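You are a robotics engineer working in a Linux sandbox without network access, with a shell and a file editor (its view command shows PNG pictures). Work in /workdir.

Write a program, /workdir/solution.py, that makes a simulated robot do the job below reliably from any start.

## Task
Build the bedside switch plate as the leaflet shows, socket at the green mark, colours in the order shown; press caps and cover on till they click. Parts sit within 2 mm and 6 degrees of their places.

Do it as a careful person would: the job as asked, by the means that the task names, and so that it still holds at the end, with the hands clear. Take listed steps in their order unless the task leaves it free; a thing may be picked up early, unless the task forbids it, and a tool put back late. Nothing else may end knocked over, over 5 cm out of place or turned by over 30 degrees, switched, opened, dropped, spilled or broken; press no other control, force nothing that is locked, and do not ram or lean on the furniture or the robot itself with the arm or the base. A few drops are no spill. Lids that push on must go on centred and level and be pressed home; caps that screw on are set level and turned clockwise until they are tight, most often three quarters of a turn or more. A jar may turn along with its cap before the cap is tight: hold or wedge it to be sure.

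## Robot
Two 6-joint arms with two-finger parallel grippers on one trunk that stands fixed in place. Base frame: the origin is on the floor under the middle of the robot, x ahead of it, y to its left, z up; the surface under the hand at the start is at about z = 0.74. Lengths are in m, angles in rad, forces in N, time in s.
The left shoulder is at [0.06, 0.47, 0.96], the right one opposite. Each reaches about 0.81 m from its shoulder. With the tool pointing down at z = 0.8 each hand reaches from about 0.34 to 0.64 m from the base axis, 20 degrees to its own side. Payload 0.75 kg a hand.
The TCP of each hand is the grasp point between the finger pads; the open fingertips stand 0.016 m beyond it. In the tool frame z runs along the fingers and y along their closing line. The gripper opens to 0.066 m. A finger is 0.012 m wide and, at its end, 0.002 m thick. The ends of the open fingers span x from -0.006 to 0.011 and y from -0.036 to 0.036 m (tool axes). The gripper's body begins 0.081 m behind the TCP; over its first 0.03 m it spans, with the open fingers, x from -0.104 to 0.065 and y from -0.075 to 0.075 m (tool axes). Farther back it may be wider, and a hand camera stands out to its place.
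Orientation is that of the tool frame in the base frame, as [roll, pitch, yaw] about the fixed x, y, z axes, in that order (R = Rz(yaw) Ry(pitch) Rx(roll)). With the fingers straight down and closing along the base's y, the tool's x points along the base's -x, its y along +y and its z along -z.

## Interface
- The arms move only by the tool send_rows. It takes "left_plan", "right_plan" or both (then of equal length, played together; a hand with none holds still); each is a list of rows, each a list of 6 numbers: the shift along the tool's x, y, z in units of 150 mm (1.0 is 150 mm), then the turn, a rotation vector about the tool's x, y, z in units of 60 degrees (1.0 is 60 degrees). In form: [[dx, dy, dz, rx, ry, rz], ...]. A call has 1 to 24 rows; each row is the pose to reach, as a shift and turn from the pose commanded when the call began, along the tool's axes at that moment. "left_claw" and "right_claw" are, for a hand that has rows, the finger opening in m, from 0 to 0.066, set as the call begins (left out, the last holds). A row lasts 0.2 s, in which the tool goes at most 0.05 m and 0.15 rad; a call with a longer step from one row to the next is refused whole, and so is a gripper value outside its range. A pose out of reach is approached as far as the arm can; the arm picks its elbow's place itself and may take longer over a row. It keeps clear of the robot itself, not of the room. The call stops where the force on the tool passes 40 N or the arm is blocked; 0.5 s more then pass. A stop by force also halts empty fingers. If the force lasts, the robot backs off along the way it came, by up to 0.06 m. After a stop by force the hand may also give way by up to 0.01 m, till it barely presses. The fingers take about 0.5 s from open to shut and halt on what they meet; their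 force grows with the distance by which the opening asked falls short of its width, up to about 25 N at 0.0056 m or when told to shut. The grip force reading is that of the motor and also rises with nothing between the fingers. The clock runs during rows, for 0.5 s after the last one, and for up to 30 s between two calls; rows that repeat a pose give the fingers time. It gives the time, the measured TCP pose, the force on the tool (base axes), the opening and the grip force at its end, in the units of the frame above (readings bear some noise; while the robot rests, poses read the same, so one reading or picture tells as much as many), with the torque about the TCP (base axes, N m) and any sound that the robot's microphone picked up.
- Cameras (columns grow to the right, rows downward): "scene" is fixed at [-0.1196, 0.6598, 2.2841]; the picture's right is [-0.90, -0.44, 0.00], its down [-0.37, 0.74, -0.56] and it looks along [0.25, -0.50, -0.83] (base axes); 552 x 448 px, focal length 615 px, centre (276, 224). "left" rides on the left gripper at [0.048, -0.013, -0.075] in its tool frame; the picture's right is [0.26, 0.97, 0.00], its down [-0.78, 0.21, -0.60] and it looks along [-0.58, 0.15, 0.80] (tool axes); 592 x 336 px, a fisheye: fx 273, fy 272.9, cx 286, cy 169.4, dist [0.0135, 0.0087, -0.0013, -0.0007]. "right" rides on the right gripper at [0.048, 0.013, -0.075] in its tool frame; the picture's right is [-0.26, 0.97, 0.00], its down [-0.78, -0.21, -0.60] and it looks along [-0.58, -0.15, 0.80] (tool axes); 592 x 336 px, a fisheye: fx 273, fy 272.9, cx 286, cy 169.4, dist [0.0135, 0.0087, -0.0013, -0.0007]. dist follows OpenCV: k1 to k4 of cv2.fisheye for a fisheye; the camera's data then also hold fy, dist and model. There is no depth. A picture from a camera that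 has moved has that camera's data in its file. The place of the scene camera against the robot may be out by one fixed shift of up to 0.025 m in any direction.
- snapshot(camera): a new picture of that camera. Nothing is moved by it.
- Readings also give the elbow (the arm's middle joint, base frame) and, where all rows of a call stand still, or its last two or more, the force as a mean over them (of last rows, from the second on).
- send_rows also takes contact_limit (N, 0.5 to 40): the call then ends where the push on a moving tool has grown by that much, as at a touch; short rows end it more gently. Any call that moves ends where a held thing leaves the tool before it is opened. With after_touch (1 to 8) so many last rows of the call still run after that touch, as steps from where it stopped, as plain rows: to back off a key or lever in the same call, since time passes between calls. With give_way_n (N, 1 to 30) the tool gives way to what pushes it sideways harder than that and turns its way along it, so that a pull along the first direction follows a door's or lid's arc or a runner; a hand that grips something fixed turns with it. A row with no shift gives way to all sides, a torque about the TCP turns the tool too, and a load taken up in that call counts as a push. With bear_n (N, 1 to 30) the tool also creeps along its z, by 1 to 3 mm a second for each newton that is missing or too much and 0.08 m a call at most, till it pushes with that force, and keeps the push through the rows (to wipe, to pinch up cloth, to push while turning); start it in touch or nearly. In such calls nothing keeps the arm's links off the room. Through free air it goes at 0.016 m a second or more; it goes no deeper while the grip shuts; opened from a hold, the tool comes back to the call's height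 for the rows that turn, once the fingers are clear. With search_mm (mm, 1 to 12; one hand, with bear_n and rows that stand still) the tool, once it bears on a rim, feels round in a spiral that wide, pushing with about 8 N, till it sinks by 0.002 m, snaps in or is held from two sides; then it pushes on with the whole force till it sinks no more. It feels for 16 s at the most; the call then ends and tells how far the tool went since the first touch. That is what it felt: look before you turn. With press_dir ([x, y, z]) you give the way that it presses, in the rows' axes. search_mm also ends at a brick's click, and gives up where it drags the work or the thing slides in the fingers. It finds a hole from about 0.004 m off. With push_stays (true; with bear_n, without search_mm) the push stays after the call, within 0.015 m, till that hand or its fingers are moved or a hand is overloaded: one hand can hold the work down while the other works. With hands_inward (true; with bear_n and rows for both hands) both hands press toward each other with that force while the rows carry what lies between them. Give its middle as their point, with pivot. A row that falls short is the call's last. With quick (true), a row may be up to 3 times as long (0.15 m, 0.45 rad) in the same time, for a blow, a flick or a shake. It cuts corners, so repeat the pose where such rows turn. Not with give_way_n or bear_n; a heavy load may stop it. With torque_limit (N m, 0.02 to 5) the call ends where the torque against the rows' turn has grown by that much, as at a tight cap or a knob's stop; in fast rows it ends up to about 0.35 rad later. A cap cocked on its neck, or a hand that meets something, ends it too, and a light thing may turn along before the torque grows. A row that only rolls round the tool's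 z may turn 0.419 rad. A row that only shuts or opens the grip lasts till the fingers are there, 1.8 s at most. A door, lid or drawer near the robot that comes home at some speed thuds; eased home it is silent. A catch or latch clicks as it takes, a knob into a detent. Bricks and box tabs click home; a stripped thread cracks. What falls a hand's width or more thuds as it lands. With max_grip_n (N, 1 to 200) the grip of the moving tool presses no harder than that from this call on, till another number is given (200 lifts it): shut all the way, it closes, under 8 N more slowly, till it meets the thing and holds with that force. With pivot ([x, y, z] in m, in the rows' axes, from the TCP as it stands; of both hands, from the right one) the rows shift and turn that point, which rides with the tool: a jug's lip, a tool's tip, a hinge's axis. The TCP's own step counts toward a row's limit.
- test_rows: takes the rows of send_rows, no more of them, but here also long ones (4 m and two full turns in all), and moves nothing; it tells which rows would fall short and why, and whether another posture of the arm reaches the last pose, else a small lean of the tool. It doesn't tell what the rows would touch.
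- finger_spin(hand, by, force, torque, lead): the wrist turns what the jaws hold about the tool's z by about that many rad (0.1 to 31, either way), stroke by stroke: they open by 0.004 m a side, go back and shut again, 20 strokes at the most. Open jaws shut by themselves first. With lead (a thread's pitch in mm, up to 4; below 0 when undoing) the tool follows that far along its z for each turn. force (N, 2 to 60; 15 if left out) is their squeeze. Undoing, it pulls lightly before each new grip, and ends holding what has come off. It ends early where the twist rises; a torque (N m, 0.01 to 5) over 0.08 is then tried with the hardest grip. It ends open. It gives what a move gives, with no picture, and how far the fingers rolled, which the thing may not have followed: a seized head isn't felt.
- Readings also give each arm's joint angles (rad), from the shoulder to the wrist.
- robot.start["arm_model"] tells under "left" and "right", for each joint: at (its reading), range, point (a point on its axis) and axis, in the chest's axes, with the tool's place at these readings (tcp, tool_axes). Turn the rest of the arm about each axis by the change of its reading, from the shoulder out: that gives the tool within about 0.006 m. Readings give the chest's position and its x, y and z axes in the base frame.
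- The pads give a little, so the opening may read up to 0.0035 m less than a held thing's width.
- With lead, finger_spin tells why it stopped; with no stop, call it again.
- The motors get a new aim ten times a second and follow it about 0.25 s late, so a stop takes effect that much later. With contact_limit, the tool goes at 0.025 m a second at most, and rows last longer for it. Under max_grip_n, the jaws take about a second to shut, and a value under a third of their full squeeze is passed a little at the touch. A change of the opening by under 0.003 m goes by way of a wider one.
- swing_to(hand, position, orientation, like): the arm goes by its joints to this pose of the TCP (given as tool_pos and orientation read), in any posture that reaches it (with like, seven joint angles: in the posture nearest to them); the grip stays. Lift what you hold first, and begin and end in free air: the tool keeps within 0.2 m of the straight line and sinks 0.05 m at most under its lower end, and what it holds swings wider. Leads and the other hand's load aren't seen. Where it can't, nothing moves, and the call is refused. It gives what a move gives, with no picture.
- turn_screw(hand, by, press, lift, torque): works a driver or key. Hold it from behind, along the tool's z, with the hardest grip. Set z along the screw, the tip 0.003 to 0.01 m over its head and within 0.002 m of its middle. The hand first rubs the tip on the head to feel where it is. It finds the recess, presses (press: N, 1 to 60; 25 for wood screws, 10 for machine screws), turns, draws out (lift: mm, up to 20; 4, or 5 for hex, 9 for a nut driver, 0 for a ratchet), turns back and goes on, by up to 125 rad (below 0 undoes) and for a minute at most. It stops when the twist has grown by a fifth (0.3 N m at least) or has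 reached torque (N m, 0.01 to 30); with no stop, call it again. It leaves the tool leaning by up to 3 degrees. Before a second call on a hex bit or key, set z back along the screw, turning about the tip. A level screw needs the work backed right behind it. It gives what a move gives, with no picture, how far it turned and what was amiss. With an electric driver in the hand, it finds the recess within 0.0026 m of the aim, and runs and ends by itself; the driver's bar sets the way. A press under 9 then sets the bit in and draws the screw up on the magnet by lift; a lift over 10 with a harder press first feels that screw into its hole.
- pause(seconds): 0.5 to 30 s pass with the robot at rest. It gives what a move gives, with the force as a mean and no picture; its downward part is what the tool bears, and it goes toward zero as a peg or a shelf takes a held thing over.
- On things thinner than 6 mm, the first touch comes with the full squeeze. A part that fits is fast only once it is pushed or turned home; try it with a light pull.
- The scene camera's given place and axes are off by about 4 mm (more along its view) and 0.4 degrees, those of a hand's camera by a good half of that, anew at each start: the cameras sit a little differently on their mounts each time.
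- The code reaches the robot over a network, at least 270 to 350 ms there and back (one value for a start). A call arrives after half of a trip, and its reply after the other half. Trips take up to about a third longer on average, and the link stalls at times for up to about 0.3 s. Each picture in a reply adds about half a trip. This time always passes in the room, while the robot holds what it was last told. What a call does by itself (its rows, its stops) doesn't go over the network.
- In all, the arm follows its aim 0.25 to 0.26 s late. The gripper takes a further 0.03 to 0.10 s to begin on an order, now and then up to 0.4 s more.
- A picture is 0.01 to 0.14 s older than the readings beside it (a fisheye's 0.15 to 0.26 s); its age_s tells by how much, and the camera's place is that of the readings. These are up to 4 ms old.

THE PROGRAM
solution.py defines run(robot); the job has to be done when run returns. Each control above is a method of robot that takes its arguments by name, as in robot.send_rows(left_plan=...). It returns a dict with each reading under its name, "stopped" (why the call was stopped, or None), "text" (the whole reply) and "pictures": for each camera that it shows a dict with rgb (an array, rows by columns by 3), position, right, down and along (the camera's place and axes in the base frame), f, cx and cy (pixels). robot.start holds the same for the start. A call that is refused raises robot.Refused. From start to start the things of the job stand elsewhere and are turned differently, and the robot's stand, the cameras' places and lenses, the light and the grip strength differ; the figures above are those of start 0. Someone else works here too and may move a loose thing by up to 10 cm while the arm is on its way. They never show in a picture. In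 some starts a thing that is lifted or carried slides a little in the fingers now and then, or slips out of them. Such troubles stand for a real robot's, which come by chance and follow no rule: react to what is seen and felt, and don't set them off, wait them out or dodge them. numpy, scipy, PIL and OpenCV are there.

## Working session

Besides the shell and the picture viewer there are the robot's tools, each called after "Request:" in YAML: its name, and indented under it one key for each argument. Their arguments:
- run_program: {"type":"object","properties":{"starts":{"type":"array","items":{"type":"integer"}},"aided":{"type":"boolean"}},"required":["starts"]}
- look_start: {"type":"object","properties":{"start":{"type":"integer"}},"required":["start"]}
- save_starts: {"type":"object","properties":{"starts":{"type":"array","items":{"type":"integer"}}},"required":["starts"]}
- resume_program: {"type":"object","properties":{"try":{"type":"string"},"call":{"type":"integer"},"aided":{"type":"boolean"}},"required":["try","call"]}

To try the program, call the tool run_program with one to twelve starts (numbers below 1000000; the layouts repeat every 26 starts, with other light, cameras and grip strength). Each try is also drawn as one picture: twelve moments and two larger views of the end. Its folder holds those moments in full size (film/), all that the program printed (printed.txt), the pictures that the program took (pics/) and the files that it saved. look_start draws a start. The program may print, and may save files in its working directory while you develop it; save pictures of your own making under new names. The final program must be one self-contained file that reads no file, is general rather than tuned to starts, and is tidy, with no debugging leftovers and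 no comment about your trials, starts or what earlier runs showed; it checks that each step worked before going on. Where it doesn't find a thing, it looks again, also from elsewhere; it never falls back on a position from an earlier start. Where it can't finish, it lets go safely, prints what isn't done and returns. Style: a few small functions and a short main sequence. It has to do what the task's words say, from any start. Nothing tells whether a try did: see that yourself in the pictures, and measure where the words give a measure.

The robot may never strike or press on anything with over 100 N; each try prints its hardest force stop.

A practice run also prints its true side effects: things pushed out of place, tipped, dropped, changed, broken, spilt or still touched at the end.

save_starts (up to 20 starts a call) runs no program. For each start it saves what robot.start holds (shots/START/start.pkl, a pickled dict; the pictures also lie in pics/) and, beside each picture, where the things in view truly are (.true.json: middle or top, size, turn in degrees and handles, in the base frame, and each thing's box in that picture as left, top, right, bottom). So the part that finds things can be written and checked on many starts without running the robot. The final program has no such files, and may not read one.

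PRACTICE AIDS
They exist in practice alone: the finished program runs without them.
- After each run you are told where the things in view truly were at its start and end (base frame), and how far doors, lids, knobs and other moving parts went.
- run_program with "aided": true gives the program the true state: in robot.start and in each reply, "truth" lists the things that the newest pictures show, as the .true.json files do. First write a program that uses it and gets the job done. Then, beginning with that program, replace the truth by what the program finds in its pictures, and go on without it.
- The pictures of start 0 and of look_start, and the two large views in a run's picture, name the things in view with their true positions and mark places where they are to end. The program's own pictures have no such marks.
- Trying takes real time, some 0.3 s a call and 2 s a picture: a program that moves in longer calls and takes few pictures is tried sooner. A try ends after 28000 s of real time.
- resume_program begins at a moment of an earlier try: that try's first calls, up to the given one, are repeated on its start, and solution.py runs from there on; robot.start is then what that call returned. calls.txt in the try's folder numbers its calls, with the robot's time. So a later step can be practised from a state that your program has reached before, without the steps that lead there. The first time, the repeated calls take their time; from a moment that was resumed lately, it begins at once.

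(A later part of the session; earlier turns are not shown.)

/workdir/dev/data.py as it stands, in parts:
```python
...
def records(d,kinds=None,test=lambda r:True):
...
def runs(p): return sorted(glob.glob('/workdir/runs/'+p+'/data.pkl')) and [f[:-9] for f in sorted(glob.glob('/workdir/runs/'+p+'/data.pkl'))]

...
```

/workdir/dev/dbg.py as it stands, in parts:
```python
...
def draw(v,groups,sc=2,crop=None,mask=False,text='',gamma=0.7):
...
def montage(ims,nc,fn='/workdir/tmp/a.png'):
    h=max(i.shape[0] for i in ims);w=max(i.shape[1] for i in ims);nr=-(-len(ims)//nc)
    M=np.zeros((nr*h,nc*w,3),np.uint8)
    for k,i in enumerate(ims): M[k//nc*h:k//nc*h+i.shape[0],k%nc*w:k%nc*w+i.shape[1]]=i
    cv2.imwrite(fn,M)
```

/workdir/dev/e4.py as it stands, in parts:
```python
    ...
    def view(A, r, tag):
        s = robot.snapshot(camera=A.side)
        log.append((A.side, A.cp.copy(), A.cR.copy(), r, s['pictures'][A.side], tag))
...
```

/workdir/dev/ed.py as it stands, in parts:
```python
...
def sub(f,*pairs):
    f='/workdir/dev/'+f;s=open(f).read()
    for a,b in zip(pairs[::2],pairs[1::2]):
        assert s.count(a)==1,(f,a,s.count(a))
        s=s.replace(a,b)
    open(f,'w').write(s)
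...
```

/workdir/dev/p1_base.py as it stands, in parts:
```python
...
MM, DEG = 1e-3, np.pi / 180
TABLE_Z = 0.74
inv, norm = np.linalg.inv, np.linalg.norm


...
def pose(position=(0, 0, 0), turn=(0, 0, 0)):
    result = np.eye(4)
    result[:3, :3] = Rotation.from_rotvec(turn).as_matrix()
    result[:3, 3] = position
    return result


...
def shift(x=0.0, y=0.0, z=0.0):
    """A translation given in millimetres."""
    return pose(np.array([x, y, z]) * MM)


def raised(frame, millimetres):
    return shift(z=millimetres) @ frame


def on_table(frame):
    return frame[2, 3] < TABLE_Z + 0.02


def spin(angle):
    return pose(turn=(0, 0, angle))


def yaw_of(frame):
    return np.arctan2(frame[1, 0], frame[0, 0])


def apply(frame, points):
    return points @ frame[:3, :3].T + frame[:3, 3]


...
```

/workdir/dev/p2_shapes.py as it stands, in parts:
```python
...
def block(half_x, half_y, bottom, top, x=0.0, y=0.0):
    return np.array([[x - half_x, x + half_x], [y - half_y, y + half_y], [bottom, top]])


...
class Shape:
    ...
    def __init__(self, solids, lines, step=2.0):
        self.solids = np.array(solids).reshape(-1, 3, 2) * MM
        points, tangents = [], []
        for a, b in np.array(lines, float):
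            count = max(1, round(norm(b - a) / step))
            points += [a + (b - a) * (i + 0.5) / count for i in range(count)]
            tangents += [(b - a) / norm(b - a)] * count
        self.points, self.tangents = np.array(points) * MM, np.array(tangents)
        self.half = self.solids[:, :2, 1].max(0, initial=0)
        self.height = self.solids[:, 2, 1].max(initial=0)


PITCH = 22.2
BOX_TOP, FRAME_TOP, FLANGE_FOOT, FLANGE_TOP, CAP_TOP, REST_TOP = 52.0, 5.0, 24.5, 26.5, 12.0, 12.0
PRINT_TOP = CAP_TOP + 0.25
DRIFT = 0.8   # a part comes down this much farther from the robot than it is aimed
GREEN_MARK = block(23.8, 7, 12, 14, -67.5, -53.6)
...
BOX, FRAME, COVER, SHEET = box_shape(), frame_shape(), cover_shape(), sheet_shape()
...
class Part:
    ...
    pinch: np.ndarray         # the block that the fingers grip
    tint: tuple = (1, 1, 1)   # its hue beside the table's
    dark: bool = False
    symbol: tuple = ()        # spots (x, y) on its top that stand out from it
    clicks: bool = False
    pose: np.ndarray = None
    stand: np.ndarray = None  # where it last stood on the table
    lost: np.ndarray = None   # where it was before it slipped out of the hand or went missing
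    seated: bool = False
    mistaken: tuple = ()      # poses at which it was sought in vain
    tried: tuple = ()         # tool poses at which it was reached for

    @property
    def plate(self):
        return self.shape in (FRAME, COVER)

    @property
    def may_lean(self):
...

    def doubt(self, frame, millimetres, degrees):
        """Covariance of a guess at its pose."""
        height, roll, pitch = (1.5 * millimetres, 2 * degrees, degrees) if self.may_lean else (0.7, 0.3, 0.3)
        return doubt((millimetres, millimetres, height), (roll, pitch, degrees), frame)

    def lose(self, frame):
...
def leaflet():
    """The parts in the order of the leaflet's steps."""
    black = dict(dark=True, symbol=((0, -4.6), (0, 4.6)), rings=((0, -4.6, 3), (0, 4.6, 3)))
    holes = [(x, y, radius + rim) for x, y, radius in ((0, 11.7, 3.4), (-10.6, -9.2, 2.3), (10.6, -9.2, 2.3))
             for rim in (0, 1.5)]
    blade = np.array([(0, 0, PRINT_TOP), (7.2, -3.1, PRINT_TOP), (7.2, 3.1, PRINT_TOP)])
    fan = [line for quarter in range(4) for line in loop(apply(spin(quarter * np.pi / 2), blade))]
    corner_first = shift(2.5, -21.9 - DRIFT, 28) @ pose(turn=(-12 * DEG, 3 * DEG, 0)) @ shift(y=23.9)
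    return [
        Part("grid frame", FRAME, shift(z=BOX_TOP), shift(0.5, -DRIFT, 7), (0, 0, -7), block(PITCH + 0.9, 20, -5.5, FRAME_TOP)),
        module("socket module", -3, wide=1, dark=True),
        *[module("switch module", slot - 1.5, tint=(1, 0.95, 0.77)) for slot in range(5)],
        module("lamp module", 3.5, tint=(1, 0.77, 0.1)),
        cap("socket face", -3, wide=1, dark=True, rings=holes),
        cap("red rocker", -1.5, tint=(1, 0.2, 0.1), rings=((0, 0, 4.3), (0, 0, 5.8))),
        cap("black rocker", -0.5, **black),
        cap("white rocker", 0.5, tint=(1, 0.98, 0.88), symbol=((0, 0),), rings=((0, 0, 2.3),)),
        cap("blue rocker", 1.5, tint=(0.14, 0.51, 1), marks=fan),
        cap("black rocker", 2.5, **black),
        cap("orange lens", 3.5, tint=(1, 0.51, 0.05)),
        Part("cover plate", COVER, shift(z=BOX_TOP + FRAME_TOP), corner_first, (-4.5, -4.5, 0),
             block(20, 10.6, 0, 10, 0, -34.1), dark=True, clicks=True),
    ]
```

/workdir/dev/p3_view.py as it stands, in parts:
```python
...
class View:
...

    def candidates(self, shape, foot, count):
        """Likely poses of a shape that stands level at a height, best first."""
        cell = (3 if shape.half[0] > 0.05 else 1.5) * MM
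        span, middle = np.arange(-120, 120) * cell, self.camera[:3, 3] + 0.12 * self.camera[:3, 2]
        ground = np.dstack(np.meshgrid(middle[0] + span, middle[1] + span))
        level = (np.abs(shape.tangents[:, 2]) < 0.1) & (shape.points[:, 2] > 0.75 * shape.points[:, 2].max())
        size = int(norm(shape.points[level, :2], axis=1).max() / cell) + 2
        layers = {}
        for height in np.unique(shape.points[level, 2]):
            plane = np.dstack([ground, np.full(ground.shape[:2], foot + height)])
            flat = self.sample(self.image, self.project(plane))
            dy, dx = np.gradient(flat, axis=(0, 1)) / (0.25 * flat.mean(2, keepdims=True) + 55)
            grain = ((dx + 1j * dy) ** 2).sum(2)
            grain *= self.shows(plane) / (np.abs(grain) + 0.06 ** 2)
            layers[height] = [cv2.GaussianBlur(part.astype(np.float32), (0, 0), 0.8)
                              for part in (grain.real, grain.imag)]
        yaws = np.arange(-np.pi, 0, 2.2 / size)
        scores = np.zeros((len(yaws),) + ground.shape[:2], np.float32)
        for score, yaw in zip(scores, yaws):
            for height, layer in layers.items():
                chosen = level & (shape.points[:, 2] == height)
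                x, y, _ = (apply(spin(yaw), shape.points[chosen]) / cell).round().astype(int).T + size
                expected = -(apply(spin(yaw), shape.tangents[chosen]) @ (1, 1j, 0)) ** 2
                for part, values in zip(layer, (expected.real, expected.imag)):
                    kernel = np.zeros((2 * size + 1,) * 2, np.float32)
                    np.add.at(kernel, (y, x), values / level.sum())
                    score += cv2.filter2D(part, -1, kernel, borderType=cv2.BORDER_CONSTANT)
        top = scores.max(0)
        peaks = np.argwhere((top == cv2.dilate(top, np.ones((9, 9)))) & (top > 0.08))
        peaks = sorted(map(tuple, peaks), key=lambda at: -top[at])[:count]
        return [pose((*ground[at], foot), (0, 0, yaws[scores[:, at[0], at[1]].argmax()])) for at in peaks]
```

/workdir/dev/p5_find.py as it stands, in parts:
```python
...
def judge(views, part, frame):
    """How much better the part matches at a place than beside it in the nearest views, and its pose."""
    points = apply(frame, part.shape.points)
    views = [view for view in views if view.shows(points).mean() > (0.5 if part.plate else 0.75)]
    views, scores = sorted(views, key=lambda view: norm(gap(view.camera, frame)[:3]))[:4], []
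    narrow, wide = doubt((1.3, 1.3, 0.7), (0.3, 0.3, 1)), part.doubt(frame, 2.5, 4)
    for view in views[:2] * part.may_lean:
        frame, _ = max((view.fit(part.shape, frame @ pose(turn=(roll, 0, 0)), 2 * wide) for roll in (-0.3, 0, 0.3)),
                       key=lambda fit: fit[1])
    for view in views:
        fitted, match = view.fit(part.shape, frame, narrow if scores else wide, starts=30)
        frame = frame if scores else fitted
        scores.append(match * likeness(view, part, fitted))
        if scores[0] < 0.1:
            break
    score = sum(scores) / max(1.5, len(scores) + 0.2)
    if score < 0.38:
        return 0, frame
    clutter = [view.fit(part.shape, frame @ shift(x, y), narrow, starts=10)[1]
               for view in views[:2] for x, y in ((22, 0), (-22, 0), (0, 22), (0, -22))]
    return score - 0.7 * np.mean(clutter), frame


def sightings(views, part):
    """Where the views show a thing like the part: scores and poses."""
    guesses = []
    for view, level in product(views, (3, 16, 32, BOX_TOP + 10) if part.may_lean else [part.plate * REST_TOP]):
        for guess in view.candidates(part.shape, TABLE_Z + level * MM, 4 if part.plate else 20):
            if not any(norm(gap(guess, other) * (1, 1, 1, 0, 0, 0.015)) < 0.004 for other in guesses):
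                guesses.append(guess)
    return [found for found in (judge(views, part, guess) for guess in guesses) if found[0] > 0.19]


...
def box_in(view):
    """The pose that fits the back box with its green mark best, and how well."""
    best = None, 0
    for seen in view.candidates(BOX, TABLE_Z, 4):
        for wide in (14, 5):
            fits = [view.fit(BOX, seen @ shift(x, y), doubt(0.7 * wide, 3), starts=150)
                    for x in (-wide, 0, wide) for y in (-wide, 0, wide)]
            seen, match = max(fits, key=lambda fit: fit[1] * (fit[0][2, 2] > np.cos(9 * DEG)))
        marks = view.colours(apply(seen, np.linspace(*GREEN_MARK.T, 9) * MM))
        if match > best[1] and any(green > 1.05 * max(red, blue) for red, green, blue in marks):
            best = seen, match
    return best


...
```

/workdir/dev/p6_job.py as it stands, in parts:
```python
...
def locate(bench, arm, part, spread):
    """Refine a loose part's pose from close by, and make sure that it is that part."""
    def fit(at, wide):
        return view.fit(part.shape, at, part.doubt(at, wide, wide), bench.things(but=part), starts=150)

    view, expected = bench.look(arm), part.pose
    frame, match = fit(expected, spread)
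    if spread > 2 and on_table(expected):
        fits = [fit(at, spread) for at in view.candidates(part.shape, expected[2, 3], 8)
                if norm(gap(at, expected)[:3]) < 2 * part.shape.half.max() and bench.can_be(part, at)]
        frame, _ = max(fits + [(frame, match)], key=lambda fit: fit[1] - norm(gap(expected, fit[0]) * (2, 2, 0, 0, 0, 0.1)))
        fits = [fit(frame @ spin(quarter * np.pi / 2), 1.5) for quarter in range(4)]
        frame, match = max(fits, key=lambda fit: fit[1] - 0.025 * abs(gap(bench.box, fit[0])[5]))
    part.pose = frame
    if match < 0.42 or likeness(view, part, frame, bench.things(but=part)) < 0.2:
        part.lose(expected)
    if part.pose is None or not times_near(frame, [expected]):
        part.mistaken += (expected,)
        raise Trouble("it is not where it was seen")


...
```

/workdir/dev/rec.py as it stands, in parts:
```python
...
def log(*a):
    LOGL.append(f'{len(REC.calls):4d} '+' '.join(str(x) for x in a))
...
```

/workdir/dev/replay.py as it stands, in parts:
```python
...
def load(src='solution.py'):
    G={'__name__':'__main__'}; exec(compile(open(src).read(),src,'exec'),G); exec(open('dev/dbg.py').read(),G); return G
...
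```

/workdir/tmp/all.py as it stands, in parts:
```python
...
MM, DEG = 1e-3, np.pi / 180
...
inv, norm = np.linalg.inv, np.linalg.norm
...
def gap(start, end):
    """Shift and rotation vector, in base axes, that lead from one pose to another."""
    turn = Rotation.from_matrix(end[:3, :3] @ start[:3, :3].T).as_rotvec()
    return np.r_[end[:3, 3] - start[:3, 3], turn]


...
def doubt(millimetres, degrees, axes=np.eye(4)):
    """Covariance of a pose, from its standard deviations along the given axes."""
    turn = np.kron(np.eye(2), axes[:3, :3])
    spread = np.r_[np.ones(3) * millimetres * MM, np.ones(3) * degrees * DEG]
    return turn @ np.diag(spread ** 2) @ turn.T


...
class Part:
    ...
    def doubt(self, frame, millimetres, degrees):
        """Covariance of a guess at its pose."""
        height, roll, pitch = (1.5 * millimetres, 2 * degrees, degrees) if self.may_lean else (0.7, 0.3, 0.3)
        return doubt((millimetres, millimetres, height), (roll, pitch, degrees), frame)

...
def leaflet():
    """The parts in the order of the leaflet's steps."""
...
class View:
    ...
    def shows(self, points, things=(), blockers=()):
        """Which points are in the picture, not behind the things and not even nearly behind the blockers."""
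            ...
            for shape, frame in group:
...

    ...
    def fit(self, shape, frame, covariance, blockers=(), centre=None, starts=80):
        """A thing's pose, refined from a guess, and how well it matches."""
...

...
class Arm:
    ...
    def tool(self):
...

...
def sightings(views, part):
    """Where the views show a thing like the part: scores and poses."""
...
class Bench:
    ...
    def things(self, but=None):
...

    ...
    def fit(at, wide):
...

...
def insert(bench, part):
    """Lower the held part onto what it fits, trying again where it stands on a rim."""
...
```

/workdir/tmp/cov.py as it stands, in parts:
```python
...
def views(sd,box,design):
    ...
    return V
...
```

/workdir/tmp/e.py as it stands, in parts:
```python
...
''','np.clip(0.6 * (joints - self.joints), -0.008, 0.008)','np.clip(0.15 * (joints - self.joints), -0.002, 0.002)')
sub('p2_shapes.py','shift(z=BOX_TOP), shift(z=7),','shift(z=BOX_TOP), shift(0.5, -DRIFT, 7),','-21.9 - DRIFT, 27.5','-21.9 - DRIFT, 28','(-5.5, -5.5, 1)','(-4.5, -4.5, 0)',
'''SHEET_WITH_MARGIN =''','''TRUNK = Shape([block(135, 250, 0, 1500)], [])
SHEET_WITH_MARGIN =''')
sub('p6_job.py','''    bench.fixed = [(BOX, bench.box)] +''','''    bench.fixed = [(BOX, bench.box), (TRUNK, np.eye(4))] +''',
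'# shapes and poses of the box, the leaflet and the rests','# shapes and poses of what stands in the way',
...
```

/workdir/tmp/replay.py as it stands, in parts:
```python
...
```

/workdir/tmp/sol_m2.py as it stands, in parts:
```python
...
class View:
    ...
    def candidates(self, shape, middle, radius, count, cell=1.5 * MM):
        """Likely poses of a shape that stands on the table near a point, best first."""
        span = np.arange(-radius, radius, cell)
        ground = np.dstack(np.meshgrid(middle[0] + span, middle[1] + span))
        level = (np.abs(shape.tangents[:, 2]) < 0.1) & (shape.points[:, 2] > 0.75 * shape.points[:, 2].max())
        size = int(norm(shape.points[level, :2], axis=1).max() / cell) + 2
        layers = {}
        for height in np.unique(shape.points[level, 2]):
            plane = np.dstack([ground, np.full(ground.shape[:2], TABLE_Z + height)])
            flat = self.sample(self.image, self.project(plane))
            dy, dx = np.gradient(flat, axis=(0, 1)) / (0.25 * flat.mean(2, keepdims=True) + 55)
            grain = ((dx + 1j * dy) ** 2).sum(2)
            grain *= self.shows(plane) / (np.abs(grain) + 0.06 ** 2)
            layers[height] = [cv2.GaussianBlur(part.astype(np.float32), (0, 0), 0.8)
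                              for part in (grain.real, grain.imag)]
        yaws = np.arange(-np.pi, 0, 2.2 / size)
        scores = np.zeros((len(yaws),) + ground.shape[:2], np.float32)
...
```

View /workdir/tmp/a.png

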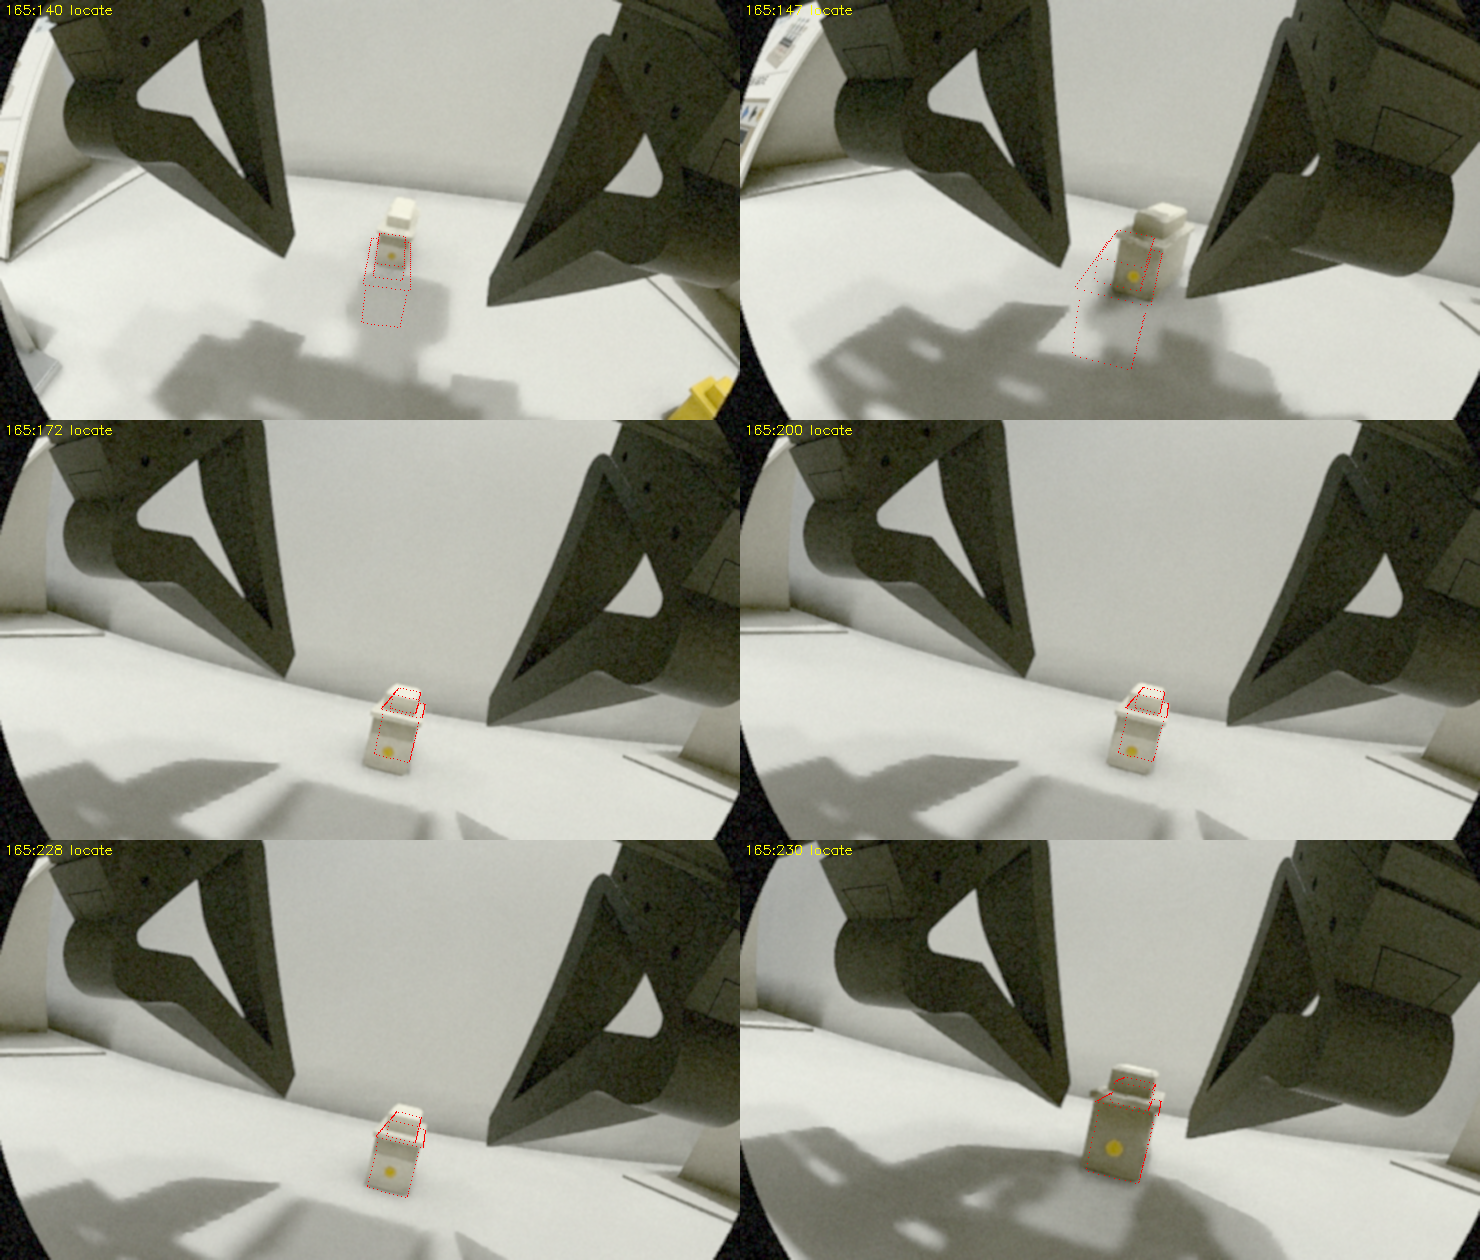

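```bash
cd /workdir; grep -n "locate" -A6 dev/hooks.py | head -40; cat > tmp/r3.py <<'E'
import sys;sys.path.insert(0,'dev')
from data import *
for d in runs(sys.argv[1]):
    for r in records(d,('locate',),lambda r:-r.tool[2,2]<np.cos(37*DEG)):
        o=[];fs=[]
        for h,t in ((.7,.3),(2,.6),(4,1)):
            w=5 if r.opening>.06 and norm(gap(r.tool,r.prior)[:3])>.07 else 1.5
            f,m=r.view.fit(r.part.shape,r.prior,doubt((w,w,h),(t,t,w),r.prior),r.bench.things(but=r.part),starts=150)
            o.append('%.2f[%s]'%(m,' '.join('%d'%round(x) for x in gap(np.eye(4),inv(r.prior)@f)[:3]*1e3)))
        print(r.view.n,r.part.name[:3],'L%d'%round(np.degrees(np.arccos(-r.tool[2,2]))),w,'was %.2f[%s]'%(r.result[1],' '.join('%d'%round(x) for x in gap(np.eye(4),inv(r.prior)@r.result[0])[:3]*1e3)),*o)
E
(python3 tmp/r3.py '026*' > tmp/o1 & python3 tmp/r3.py '025*' > tmp/o2; wait); cat tmp/o1 tmp/o2 | head -90
```

```text
28:for n,m in (('locate','locate'),('track','track'),('inspect','check_seated')): _fn(n,_after(m))
29-def _pick(o,b,part,arm,hold,width):
30-    log('PICK',part.name,arm.side,fmt(gap(np.eye(4),part.pose)*U,0),'z',fmt((part.pose@hold)[:3,2],3),width); return o(b,part,arm,hold,width)
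31-_fn('pick',_pick)
32-def _survey(o,b,*a,**k):
33-    t=time.time(); n=len(DATA); r=o(b,*a,**k)
34-    for d in DATA[n:]: d.update(kind='survey',group=n)
119:295 lam L40 5 was 0.74[-1 0 1] 0.72[-1 0 1] 0.74[-1 0 1] 0.74[-1 0 1]
119:297 lam L40 1.5 was 0.72[0 1 0] 0.72[0 1 0] 0.73[0 1 0] 0.73[0 1 0]
139:83 soc L55 5 was 0.85[1 1 0] 0.81[1 0 0] 0.87[1 1 0] 0.88[1 1 0]
139:85 soc L56 1.5 was 0.89[0 0 0] 0.89[0 0 0] 0.91[0 0 0] 0.91[0 0 0]
159:98 lam L40 5 was 0.74[-1 0 1] 0.72[-1 0 1] 0.75[-1 0 2] 0.76[-1 0 2]
159:100 lam L40 1.5 was 0.71[1 1 0] 0.71[1 1 0] 0.73[1 1 0] 0.73[1 1 0]
159:114 soc L55 5 was 0.88[1 1 0] 0.86[1 1 0] 0.89[1 1 0] 0.89[1 1 0]
159:116 soc L56 1.5 was 0.83[0 0 0] 0.83[0 0 0] 0.83[0 0 1] 0.83[0 0 1]
159:606 cov L54 5 was 0.40[2 -5 3] 0.47[-9 5 0] 0.40[-2 2 0] 0.46[-4 5 0]
159:782 cov L55 5 was 0.46[-9 4 -12] 0.45[-9 8 -1] 0.45[-8 8 0] 0.47[3 0 8]
159:784 cov L49 1.5 was 0.44[-1 2 4] 0.31[1 3 1] 0.37[0 1 4] 0.45[1 1 10]
165:88 soc L55 5 was 0.87[0 -1 -1] 0.85[0 -1 -1] 0.88[0 -1 -1] 0.88[0 -1 -1]
165:90 soc L56 1.5 was 0.87[0 0 1] 0.87[0 0 1] 0.89[0 0 1] 0.89[0 0 1]
165:145 swi L40 5 was 0.44[2 10 -1] 0.39[5 7 0] 0.39[5 7 0] 0.31[5 -5 1]
165:147 swi L40 1.5 was 0.29[0 0 -2] 0.29[0 0 -2] 0.31[0 1 -2] 0.32[0 1 -2]
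165:172 swi L55 5 was 0.61[5 33 1] 0.45[4 -3 1] 0.46[4 -3 1] 0.79[4 -3 7]
165:200 swi L55 5 was 0.56[6 35 1] 0.46[6 -1 1] 0.54[6 4 1] 0.82[5 -3 8]
165:228 swi L55 5 was 0.65[6 10 2] 0.57[6 8 1] 0.57[6 7 1] 0.58[6 6 1]
165:230 swi L55 1.5 was 0.58[-1 1 -1] 0.58[-1 1 -1] 0.63[-1 -2 4] 0.64[-1 -3 4]
191:83 soc L55 5 was 0.85[0 -1 0] 0.83[0 -1 0] 0.86[0 0 1] 0.86[0 0 1]
191:85 soc L56 1.5 was 0.89[0 0 0] 0.89[0 0 0] 0.90[0 0 0] 0.90[0 0 0]
20:1004 cov L47 5 was 0.52[5 3 3] 0.50[2 6 0] 0.52[-9 5 1] 0.49[0 6 -1]
20:1006 cov L43 1.5 was 0.56[0 2 2] 0.47[-3 2 -2] 0.49[0 2 -3] 0.53[1 1 3]
21:82 soc L49 5 was 0.86[0 0 0] 0.83[0 0 0] 0.87[0 0 0] 0.87[-1 1 0]
21:84 soc L51 1.5 was 0.81[0 -1 0] 0.81[0 -1 0] 0.81[0 0 0] 0.81[0 0 0]
22:307 lam L40 5 was 0.81[0 0 1] 0.81[0 0 1] 0.82[0 0 1] 0.82[0 0 1]
22:309 lam L40 1.5 was 0.79[0 1 0] 0.79[0 1 0] 0.79[0 1 0] 0.79[0 1 0]
23:121 swi L40 5 was 0.67[2 2 -1] 0.66[2 2 -1] 0.68[2 3 -1] 0.68[2 3 -1]
23:123 swi L40 1.5 was 0.71[0 0 0] 0.71[0 0 0] 0.72[0 0 0] 0.72[0 0 0]
25:82 soc L40 5 was 0.85[2 2 -1] 0.82[2 2 -1] 0.85[2 2 -1] 0.86[2 2 -1]
25:84 soc L41 1.5 was 0.82[-2 -1 1] 0.82[-2 -1 1] 0.83[-2 -1 1] 0.83[-2 0 1]
107:83 soc L45 5 was 0.89[0 1 0] 0.85[1 1 0] 0.90[0 1 0] 0.90[0 2 0]
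107:85 soc L46 1.5 was 0.84[0 0 0] 0.84[0 0 0] 0.85[0 0 0] 0.85[0 0 0]
113:98 soc L45 5 was 0.87[0 0 1] 0.85[0 0 1] 0.88[0 0 1] 0.88[0 0 1]
113:100 soc L46 1.5 was 0.79[0 0 0] 0.79[0 0 0] 0.80[0 0 0] 0.80[0 0 0]
113:107 soc L47 5 was 0.83[9 28 -1] 0.27[-3 0 -1] 0.26[-3 -4 1] 0.26[-2 4 8]
113:113 soc L46 5 was 0.84[0 0 0] 0.83[0 0 0] 0.84[0 0 0] 0.84[-1 1 -1]
113:115 soc L46 1.5 was 0.86[0 0 0] 0.86[0 0 0] 0.86[0 0 0] 0.86[0 0 0]
114:121 swi L40 5 was 0.71[0 0 0] 0.70[0 0 0] 0.72[0 0 0] 0.73[0 1 0]
114:123 swi L40 1.5 was 0.63[0 0 0] 0.63[0 0 0] 0.64[0 0 0] 0.64[0 0 0]
116:322 lam L40 5 was 0.79[0 1 1] 0.77[0 1 1] 0.81[0 1 1] 0.82[0 1 1]
116:324 lam L40 1.5 was 0.72[0 0 0] 0.72[0 0 0] 0.73[0 0 0] 0.73[0 0 0]
130:83 soc L39 5 was 0.79[0 2 0] 0.77[0 2 0] 0.79[0 2 0] 0.80[0 2 0]
130:85 soc L41 1.5 was 0.74[0 -1 1] 0.74[0 -1 1] 0.74[0 0 1] 0.74[0 0 1]
133:97 soc L45 5 was 0.83[0 1 1] 0.81[0 1 1] 0.83[0 1 1] 0.84[0 1 1]
133:99 soc L46 1.5 was 0.81[0 -1 0] 0.81[0 -1 0] 0.81[0 -1 0] 0.81[0 -1 0]
144:83 soc L40 5 was 0.78[1 -1 2] 0.77[1 -1 2] 0.78[1 -1 2] 0.79[1 -1 2]
144:85 soc L41 1.5 was 0.75[0 0 0] 0.75[0 0 0] 0.76[0 0 0] 0.76[0 0 0]
144:295 lam L44 5 was 0.76[-3 0 3] 0.73[-3 0 2] 0.77[-3 0 3] 0.78[-3 0 3]
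144:297 lam L45 1.5 was 0.65[0 -2 1] 0.65[0 -2 1] 0.66[0 -1 1] 0.66[0 -1 1]
27:97 soc L40 5 was 0.77[1 1 -1] 0.77[1 1 -1] 0.78[1 1 -1] 0.78[1 1 -1]
27:99 soc L41 1.5 was 0.79[0 0 1] 0.79[0 0 1] 0.79[0 0 1] 0.79[0 0 1]
29:102 soc L45 5 was 0.87[1 1 1] 0.86[1 1 1] 0.87[1 1 1] 0.88[1 1 1]
29:104 soc L46 1.5 was 0.84[0 0 0] 0.84[0 0 0] 0.84[0 0 0] 0.84[0 0 0]
30:134 swi L45 5 was 0.74[-1 -1 1] 0.73[0 -1 1] 0.74[-1 -1 1] 0.78[2 -1 1]
30:136 swi L45 1.5 was 0.71[0 0 0] 0.71[0 0 0] 0.72[0 0 0] 0.77[2 0 0]
35:98 soc L45 5 was 0.82[0 0 1] 0.78[0 0 1] 0.83[0 0 1] 0.84[0 0 1]
35:100 soc L46 1.5 was 0.80[0 0 1] 0.80[0 0 1] 0.83[-1 0 1] 0.83[-1 0 1]
87:98 soc L45 5 was 0.83[1 0 1] 0.80[1 0 1] 0.84[1 0 1] 0.84[1 1 1]
87:100 soc L46 1.5 was 0.76[0 0 1] 0.76[0 0 1] 0.78[0 0 1] 0.78[0 0 1]
87:107 soc L47 5 was 0.78[15 31 -1] 0.38[5 3 0] 0.38[5 3 1] 0.38[5 3 1]
87:113 soc L45 5 was 0.72[-1 -2 1] 0.72[-1 -2 1] 0.72[-1 -2 1] 0.73[-2 -2 1]
87:115 soc L46 1.5 was 0.76[0 0 0] 0.76[0 0 0] 0.77[0 0 0] 0.77[0 0 0]
87:133 soc L40 5 was 0.49[-1 -11 2] 0.46[-4 -11 0] 0.42[-6 -11 -1] 0.39[-9 -11 1]
87:138 soc L45 5 was 0.43[-1 6 0] 0.42[-1 6 0] 0.52[2 -6 4] 0.53[2 -6 4]
87:140 soc L44 1.5 was 0.43[0 -1 2] 0.43[0 -1 2] 0.45[0 -1 2] 0.44[0 -1 2]
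```

```bash
cd /workdir; cp -r dev tmp/dev_026; cat dev/hooks.py dev/ed.py; python3 - <<'E'
import sys;sys.path.insert(0,'dev')
from ed import *
sub('p1_base.py','''def on_table(frame):
    return frame[2, 3] < TABLE_Z + 0.02
''','''def upright(frame):
    return frame[2, 2] > 0.5


def on_table(frame):
    return frame[2, 3] < TABLE_Z + 0.02 and upright(frame)
''')
sub('p2_shapes.py','''        self.height = self.solids[:, 2, 1].max(initial=0)
''','''        self.height = self.solids[:, 2, 1].max(initial=0)

    def tipped(self, roll, pitch):
        """Its pose from the ground under its middle, when it has tipped over by these degrees."""
        frame = pose(turn=(roll * DEG, pitch * DEG, 0)) @ pose((0, 0, -self.height / 2))
        return raised(frame, -apply(frame, self.points)[:, 2].min() / MM)
''','''    seated: bool = False
''','''    fallen: bool = False
    seated: bool = False
''','''    def doubt(self, frame, millimetres, degrees):
        """Covariance of a guess at its pose."""
        height, roll, pitch = (1.5 * millimetres, 2 * degrees, degrees) if self.may_lean else (0.7, 0.3, 0.3)
        return doubt((millimetres, millimetres, height), (roll, pitch, degrees), frame)
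''','''    def rests(self):
        """The poses, from the table under it, in which it may be found."""
        if self.plate:
            return [shift(z=level) for level in ((3, 16, 32, BOX_TOP + 10) if self.may_lean else [REST_TOP])]
        return [np.eye(4)] + [self.shape.tipped(*by) for by in ((85, 0), (0, 87), (180, 0)) if self.fallen]

    def doubt(self, frame, millimetres, degrees):
        """Covariance of a guess at its pose."""
        height, roll, pitch = (1.5 * millimetres, 2 * degrees, degrees) if self.may_lean else (0.7, 0.3, 0.3)
        return doubt((millimetres, millimetres, height), (roll, pitch, degrees), spin(yaw_of(frame)))
''','''    corner_first = shift(2.5, -21.9 - DRIFT, 28) @ pose(turn=(-12 * DEG, 3 * DEG, 0)) @ shift(y=23.9)
''','''    corner_first = shift(2.5, -25 - DRIFT, 19.5) @ pose(turn=(20 * DEG, 0, 0)) @ pose(turn=(0, 2.7 * DEG, 0)) @ shift(y=23.9)
''','''corner_first, (-4.5, -4.5, 0),
             block(20, 10.6, 0, 10, 0, -34.1)''','''corner_first, (-4.5, 4.5, 0),
             block(20, 10.6, -3, 10, 0, 34.1)''')
sub('p3_view.py','''    def candidates(self, shape, foot, count):
        """Likely poses of a shape that stands level at a height, best first."""
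        cell = (3 if shape.half[0] > 0.05 else 1.5) * MM
''','''    def candidates(self, shape, rest, count):
        """Likely poses of a shape that has this pose from the table under it, best first."""
        points, tangents = apply(rest, shape.points), shape.tangents @ rest[:3, :3].T
        cell, heights = (3 if shape.half[0] > 0.05 else 1.5) * MM, points[:, 2].round(3)
''','''        level = (np.abs(shape.tangents[:, 2]) < 0.1) & (shape.points[:, 2] > 0.75 * shape.points[:, 2].max())
        size = int(norm(shape.points[level, :2], axis=1).max() / cell) + 2''','''        level = (np.abs(tangents[:, 2]) < 0.1) & (heights > 0.75 * heights.max())
        size = int(norm(points[level, :2], axis=1).max() / cell) + 2''',
'np.unique(shape.points[level, 2])','np.unique(heights[level])','foot + height','TABLE_Z + height',
'yaws = np.arange(-np.pi, 0, 2.2 / size)','yaws = np.arange(-np.pi, 0 if upright(rest) else np.pi, 2.2 / size)',
'level & (shape.points[:, 2] == height)','level & (heights == height)','shape.points[chosen]','points[chosen]','shape.tangents[chosen]','tangents[chosen]',
'[pose((*ground[at], foot), (0, 0, yaws[scores[:, at[0], at[1]].argmax()])) for at in peaks]','[pose((*ground[at], TABLE_Z)) @ spin(yaws[scores[:, at[0], at[1]].argmax()]) @ rest for at in peaks]')
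sub('p5_find.py','''    for view, level in product(views, (3, 16, 32, BOX_TOP + 10) if part.may_lean else [part.plate * REST_TOP]):
        for guess in view.candidates(part.shape, TABLE_Z + level * MM, 4 if part.plate else 20):''','''    for view, rest in product(views, part.rests()):
        for guess in view.candidates(part.shape, rest, 4 if part.plate else 20):''',
'view.candidates(BOX, TABLE_Z, 4)','view.candidates(BOX, np.eye(4), 4)',
'''    clutter = [view.fit(part.shape, frame @ shift(x, y), narrow, starts=10)[1]
               for view in views[:2] for x, y in ((22, 0), (-22, 0), (0, 22), (0, -22))]''',
'''    clutter = [view.fit(part.shape, shift(22 * np.cos(way), 22 * np.sin(way)) @ frame, narrow, starts=10)[1]
               for view in views[:2] for way in yaw_of(frame) + QUARTERS]''')
sub('p1_base.py','TABLE_Z = 0.74\n','TABLE_Z = 0.74\nQUARTERS = np.arange(-1, 3) * np.pi / 2\n')
sub('p6_job.py','view.candidates(part.shape, expected[2, 3], 8)','view.candidates(part.shape, pose((0, 0, expected[2, 3] - TABLE_Z)), 8)',
'fit(frame @ spin(quarter * np.pi / 2), 1.5) for quarter in range(4)','fit(frame @ spin(turn), 1.5) for turn in QUARTERS',
'''        return view.fit(part.shape, at, part.doubt(at, wide, wide), bench.things(but=part), starts=150)
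''','''        sag = doubt((0, 0, wide), (1, 1, 0)) * (1 - arm.tool[2, 2] ** 2) ** 2
        return view.fit(part.shape, at, part.doubt(at, wide, wide) + sag, bench.things(but=part), starts=150)
''')
E
dev/build.sh m3
for r in 021_start82 023_start89 025_start87; do grep -E 'SURVEY|SIGHT|PICK|TROUBLE' runs/$r/dev.txt | awk '$1>100 && $1<200' | cut -c1-150 | head -8; done
```

```text
def _fn(name,fn):
    orig=globals()[name]; globals()[name]=lambda *a,**k: fn(orig,*a,**k)
LAST={};DATA=[];FITS=[]
def _fit(o,s,shape,frame,*a,**k):
    r=o(s,shape,frame,*a,**k); FITS.append(r); return r
_wrap(View,'fit',_fit)
def _look2(o,s,*a,**k):
    v=o(s,*a,**k); FITS.clear()
    DATA.append(dict(kind='look',call=v.n,side=s.side,camera=v.camera,tool=s.tool,opening=s.opening,box=B.box,
        parts=[(p.pose,p.seated) for p in B.parts],error=s.error.copy())); return v
_wrap(Arm,'look',_look2)
def _after(name):
    def f(o,bench,*a,**k):
        arm=next((x for x in a if isinstance(x,Arm)),bench.right);part=next((x for x in a if isinstance(x,Part)),arm.load)
        prior=part.pose;held=arm.held;n=len(DATA)
        try: return o(bench,*a,**k)
        finally:
          if len(DATA)>n and FITS:
            if name=='track': prior=arm.tool@held
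            if name=='check_seated': prior=bench.box@part.seat
            r=max(FITS,key=lambda r:r[1]+(r[0] is part.pose))
            if name=='check_seated': r=max(FITS[-19:],key=lambda f:f[1])
            if name=='track': r=max(FITS[-3:],key=lambda f:f[1]-14*norm(gap(prior,f[0])[:3]))
            DATA[-1].update(kind=name,part=bench.parts.index(part),prior=prior,result=r,args=[x for x in a if np.isscalar(x)])
            log(name,'%.2f '%r[1]+fmt(gap(np.eye(4),inv(prior)@r[0])*U))
    return f
for n,m in (('locate','locate'),('track','track'),('inspect','check_seated')): _fn(n,_after(m))
def _pick(o,b,part,arm,hold,width):
    log('PICK',part.name,arm.side,fmt(gap(np.eye(4),part.pose)*U,0),'z',fmt((part.pose@hold)[:3,2],3),width); return o(b,part,arm,hold,width)
_fn('pick',_pick)
def _survey(o,b,*a,**k):
    t=time.time(); n=len(DATA); r=o(b,*a,**k)
    for d in DATA[n:]: d.update(kind='survey',group=n)
    log('SURVEY','%.0fs'%(time.time()-t),'; '.join(p.name[:8]+fmt(gap(np.eye(4),p.pose)[[0,1,5]]*U[[0,1,5]],0) for p in b.parts if p.pose is not None and not p.seated)); return r
_fn('survey',_survey)
def _tr(o,s,*a):
    log('TROUBLE',*a); o(s,*a)
_wrap(Trouble,'__init__',_tr)
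def _bi(o,s,*a):
    global B
    B=s; o(s,*a)
_wrap(Bench,'__init__',_bi)
def _dump(o,s):
    o(s); pickle.dump(DATA,open('data.pkl','wb'))
_wrap(Rec,'dump',_dump)
import re
def sub(f,*pairs):
    f='/workdir/dev/'+f;s=open(f).read()
    for a,b in zip(pairs[::2],pairs[1::2]):
        assert s.count(a)==1,(f,a,s.count(a))
        s=s.replace(a,b)
    open(f,'w').write(s)
def func(f,name,new):
    f='/workdir/dev/'+f;s=open(f).read()
    i=re.search(r'^def %s\('%name,s,re.M).start();k=s.index('\n',i)+1;m=re.search(r'^\S',s[k:],re.M)
    j=len(s) if m is None else k+m.start()
    open(f,'w').write(s[:i]+(new.strip('\n')+'\n\n\n' if new else '')+s[j:])
1427 solution.py
 105 TROUBLE the right arm stopped: stopped in row 9 (right hand): the held thing left the tool; the commanded pose is now the measured one
 118 SIGHT socket module 20[472 -119 -86] 19[472 -119 -86] 19[453 -116 -86] 19[453 -116 -86]
 118 SURVEY 26s switch m[605 50 -60]; switch m[356 164 -51]; switch m[413 15 -66]; switch m[363 67 -91]; switch m[425 111 -91]; lamp mod[493 7 -85]; s
 139 SIGHT socket module 
 139 SURVEY 86s switch m[605 50 -60]; switch m[356 164 -51]; switch m[413 15 -66]; switch m[363 67 -91]; switch m[425 111 -91]; lamp mod[493 7 -85]; s
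 160 SIGHT socket module 21[537 -476 -87] 19[537 -479 -87]
 160 SURVEY 77s switch m[605 50 -60]; switch m[356 164 -51]; switch m[413 15 -66]; switch m[363 67 -91]; switch m[425 111 -91]; lamp mod[493 7 -85]; s
 180 SIGHT socket module 21[475 -118 -86] 19[470 -156 -86]
 114 PICK socket module left [576 40 739 0 0 -87] z [0.707 0.044 -0.706] 44.0
 124 TROUBLE the left arm stopped: stopped in row 10 (left hand): the held thing left the tool; the commanded pose is now the measured one
 138 SIGHT socket module 
 138 SURVEY 24s switch m[640 116 -59]; switch m[425 -0 -91]; switch m[366 147 -117]; switch m[483 68 -74]; switch m[444 161 -74]; lamp mod[496 -16 -85
 159 SIGHT socket module 
 159 SURVEY 52s switch m[640 116 -59]; switch m[425 -0 -91]; switch m[366 147 -117]; switch m[483 68 -74]; switch m[444 161 -74]; lamp mod[496 -16 -85
 180 SIGHT socket module 
 180 SURVEY 56s switch m[640 116 -59]; switch m[425 -0 -91]; switch m[366 147 -117]; switch m[483 68 -74]; switch m[444 161 -74]; lamp mod[496 -16 -85
 102 TROUBLE the fingers did not close on it
 105 PICK socket module left [624 -5 741 1 -2 -116] z [0.549 -0.474 -0.689] 53.914656245740176
 107 TROUBLE it is not where it was seen
 110 PICK socket module right [646 -32 740 1 -1 -104] z [0.355 0.617 -0.702] 53.98536692385882
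 120 TROUBLE the right arm stopped: stopped in row 8 (right hand): the held thing left the tool; the commanded pose is now the measured one
 131 SIGHT socket module 20[625 -41 -120]
 131 SURVEY 15s socket m[625 -41 -120]; switch m[626 147 -102]; switch m[427 173 -121]; switch m[420 2 -84]; switch m[306 153 -75]; switch m[420 81 -6
 131 PICK socket module right [625 -41 741 -0 -0 -120] z [0.451 0.456 -0.767] 53.98536692385882
```

```bash
cd /workdir; cat > tmp/r4.py <<'E'
import sys,pickle,glob
for d in sorted(glob.glob('runs/0[12]*')):
    try: st,calls=pickle.load(open(f'{d}/log.pkl','rb'))
    except Exception: continue
    seen={}
    for i,(n,k,r) in enumerate(calls):
        if n=='snapshot':
            for t in r.get('truth') or []:
                if (t.get('tilt') or 0)>65 and t['centre'][2]<.77 and t['centre'][2]>.7: seen.setdefault(t['name'],[]).append((i+1,t['centre'],t['tilt']))
    if seen: print(d[5:],[(k,v[0],len(v)) for k,v in seen.items()])
E
python3 tmp/r4.py | cut -c1-200 &
cat > tmp/r5.py <<'E'
import sys,time;sys.path.insert(0,'dev')
from data import *
ims=[]
for a in sys.argv[1:]:
    d,c,name=a.split(':');c=int(c)
    R=list(records('runs/'+d,('survey',),lambda r:c<r.call<c+45))
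    for g in sorted({r.group for r in R})[:2]:
        rs=[r for r in R if r.group==g];p=next(p for p in leaflet() if p.name.startswith(name));p.fallen=True;t0=time.time()
        S=sorted(sightings([r.view for r in rs],p),key=lambda s:-s[0])
        print(d,rs[0].call,len(rs),'%ds'%(time.time()-t0),' '.join('%d%s'%(100*s,np.r_[apply(f,np.array([0,0,.017]))[:2]*1e3,np.arccos(f[2,2])/DEG,np.arctan2(f[1,2],f[0,2])/DEG,abs(f[2,0])].round().astype(int)) for s,f in S[:8]).replace('  ',' '))
        if S:
            f=S[0][1];v=min([r.view for r in rs if r.view.shows(apply(f,p.shape.points)).mean()>.75],key=lambda v:norm(gap(v.camera,f)[:3]))
            ims.append(draw(v,[([(p.shape,f)],[])],1.25,None,text=v.n,gamma=.5))
montage(ims,2)
E
python3 tmp/r5.py 021_start82:105:'socket m' 023_start89:124:'socket m' 025_start87:120:'socket m'; wait
```

```text
016_start61 [('switch module', (472, [0.278, -0.497, 0.75], 87), 34)]
017_start62 [('switch module', (515, [0.57, -0.187, 0.761], 85), 70), ('white rocker', (515, [0.585, -0.189, 0.763], 85), 35), ('black rocker', (605, [0.538, -0.16, 0.768], 90), 1)]
021_start82 [('wide socket module', (106, [0.375, -0.016, 0.761], 85), 85)]
023_start88 [('pilot lamp module', (288, [0.37, -0.042, 0.751], 87), 238)]
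023_start89 [('wide socket module', (125, [0.505, 0.041, 0.761], 85), 279)]
024_start87 [('pilot lamp module', (99, [0.574, -0.035, 0.751], 87), 29)]
025_start87 [('wide socket module', (121, [0.62, -0.042, 0.762], 87), 21)]Traceback (most recent call last):
  File "/workdir/tmp/r5.py", line 9, in <module>
    S=sorted(sightings([r.view for r in rs],p),key=lambda s:-s[0])
             ~~~~~~~~~^^^^^^^^^^^^^^^^^^^^^^^^
  File "solution.py", line 1358, in <lambda>
    orig=globals()[name]; globals()[name]=lambda *a,**k: fn(orig,*a,**k)
                                                         ~~^^^^^^^^^^^^^
  File "solution.py", line 1413, in _si
    r=o(views,part,*a);log('SIGHT',part.name,' '.join('%d'%(100*s)+fmt(gap(np.eye(4),f)[[0,1,5]]*U[[0,1,5]],0) for s,f in sorted(r,key=lambda r:-r[0])[:14]));return r
                       ~~~^^^^^^^^^^^^^^^^^^^^^^^^^^^^^^^^^^^^^^^^^^^^^^^^^^^^^^^^^^^^^^^^^^^^^^^^^^^^^^^^^^^^^^^^^^^^^^^^^^^^^^^^^^^^^^^^^^^^^^^^^^^^^^^^^^^
  File "solution.py", line 1312, in log
    LOGL.append(f'{len(REC.calls):4d} '+' '.join(str(x) for x in a))
                       ^^^
NameError: name 'REC' is not defined. Did you mean: 'Rec'?
```

View /workdir/tmp/a.png

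```text
The path /workdir/tmp/a.png does not exist. Please provide a valid path.
```

```bash
cd /workdir; export SRC=tmp/all.py OMP_NUM_THREADS=1; python3 tmp/r5.py 023_start88:288:'lamp' 024_start87:99:'lamp' & python3 tmp/r5.py 021_start82:105:'socket m' 023_start89:124:'socket m' 025_start87:120:'socket m'; wait
```

```text
023_start88 293 4 23s 49[373 -36 87 -92  1] 49[373 -36 87 -92  1] 29[373 -27 87 86  1] 22[368 -35 85  0  0] 21[365 -32 180 125  0] 20[365 -34 180 132  0]
023_start88 302 10 59s 27[372 -33 87 -93  1] 19[373 -28 87 92  1]
021_start82 112 4 29s 30[357 -18 85  1  0] 21[363 -13 180 83  0]
021_start82 121 10 73s 42[358 -19 85  3  0] 25[350 -17 180 -48  0] 20[ 348 -18  87 -177  1] 19[358 -10  0 39  0]
023_start89 132 4 26s 36[503 43 85 26  0] 20[502 41 180 -54  0]
023_start89 141 10 69s 33[500 44 85 22  0] 19[498 45 87 25  1] 19[501 41 180 -23  0]
025_start87 127 3 20s 35[616 -38 85 64  0] 20[621 -39 180 129  0] 19[624 -34 180 83  0] 19[625 -40  0 64  0]
025_start87 159 3 22s 46[353 -49 87  4  1] 42[352 -49 87  0  1] 25[ 351 -49  0 -118  0] 20[351 -49  0 -98  0] 20[357 -49 180  5  0] 20[353 -49  0 -99  0]
```

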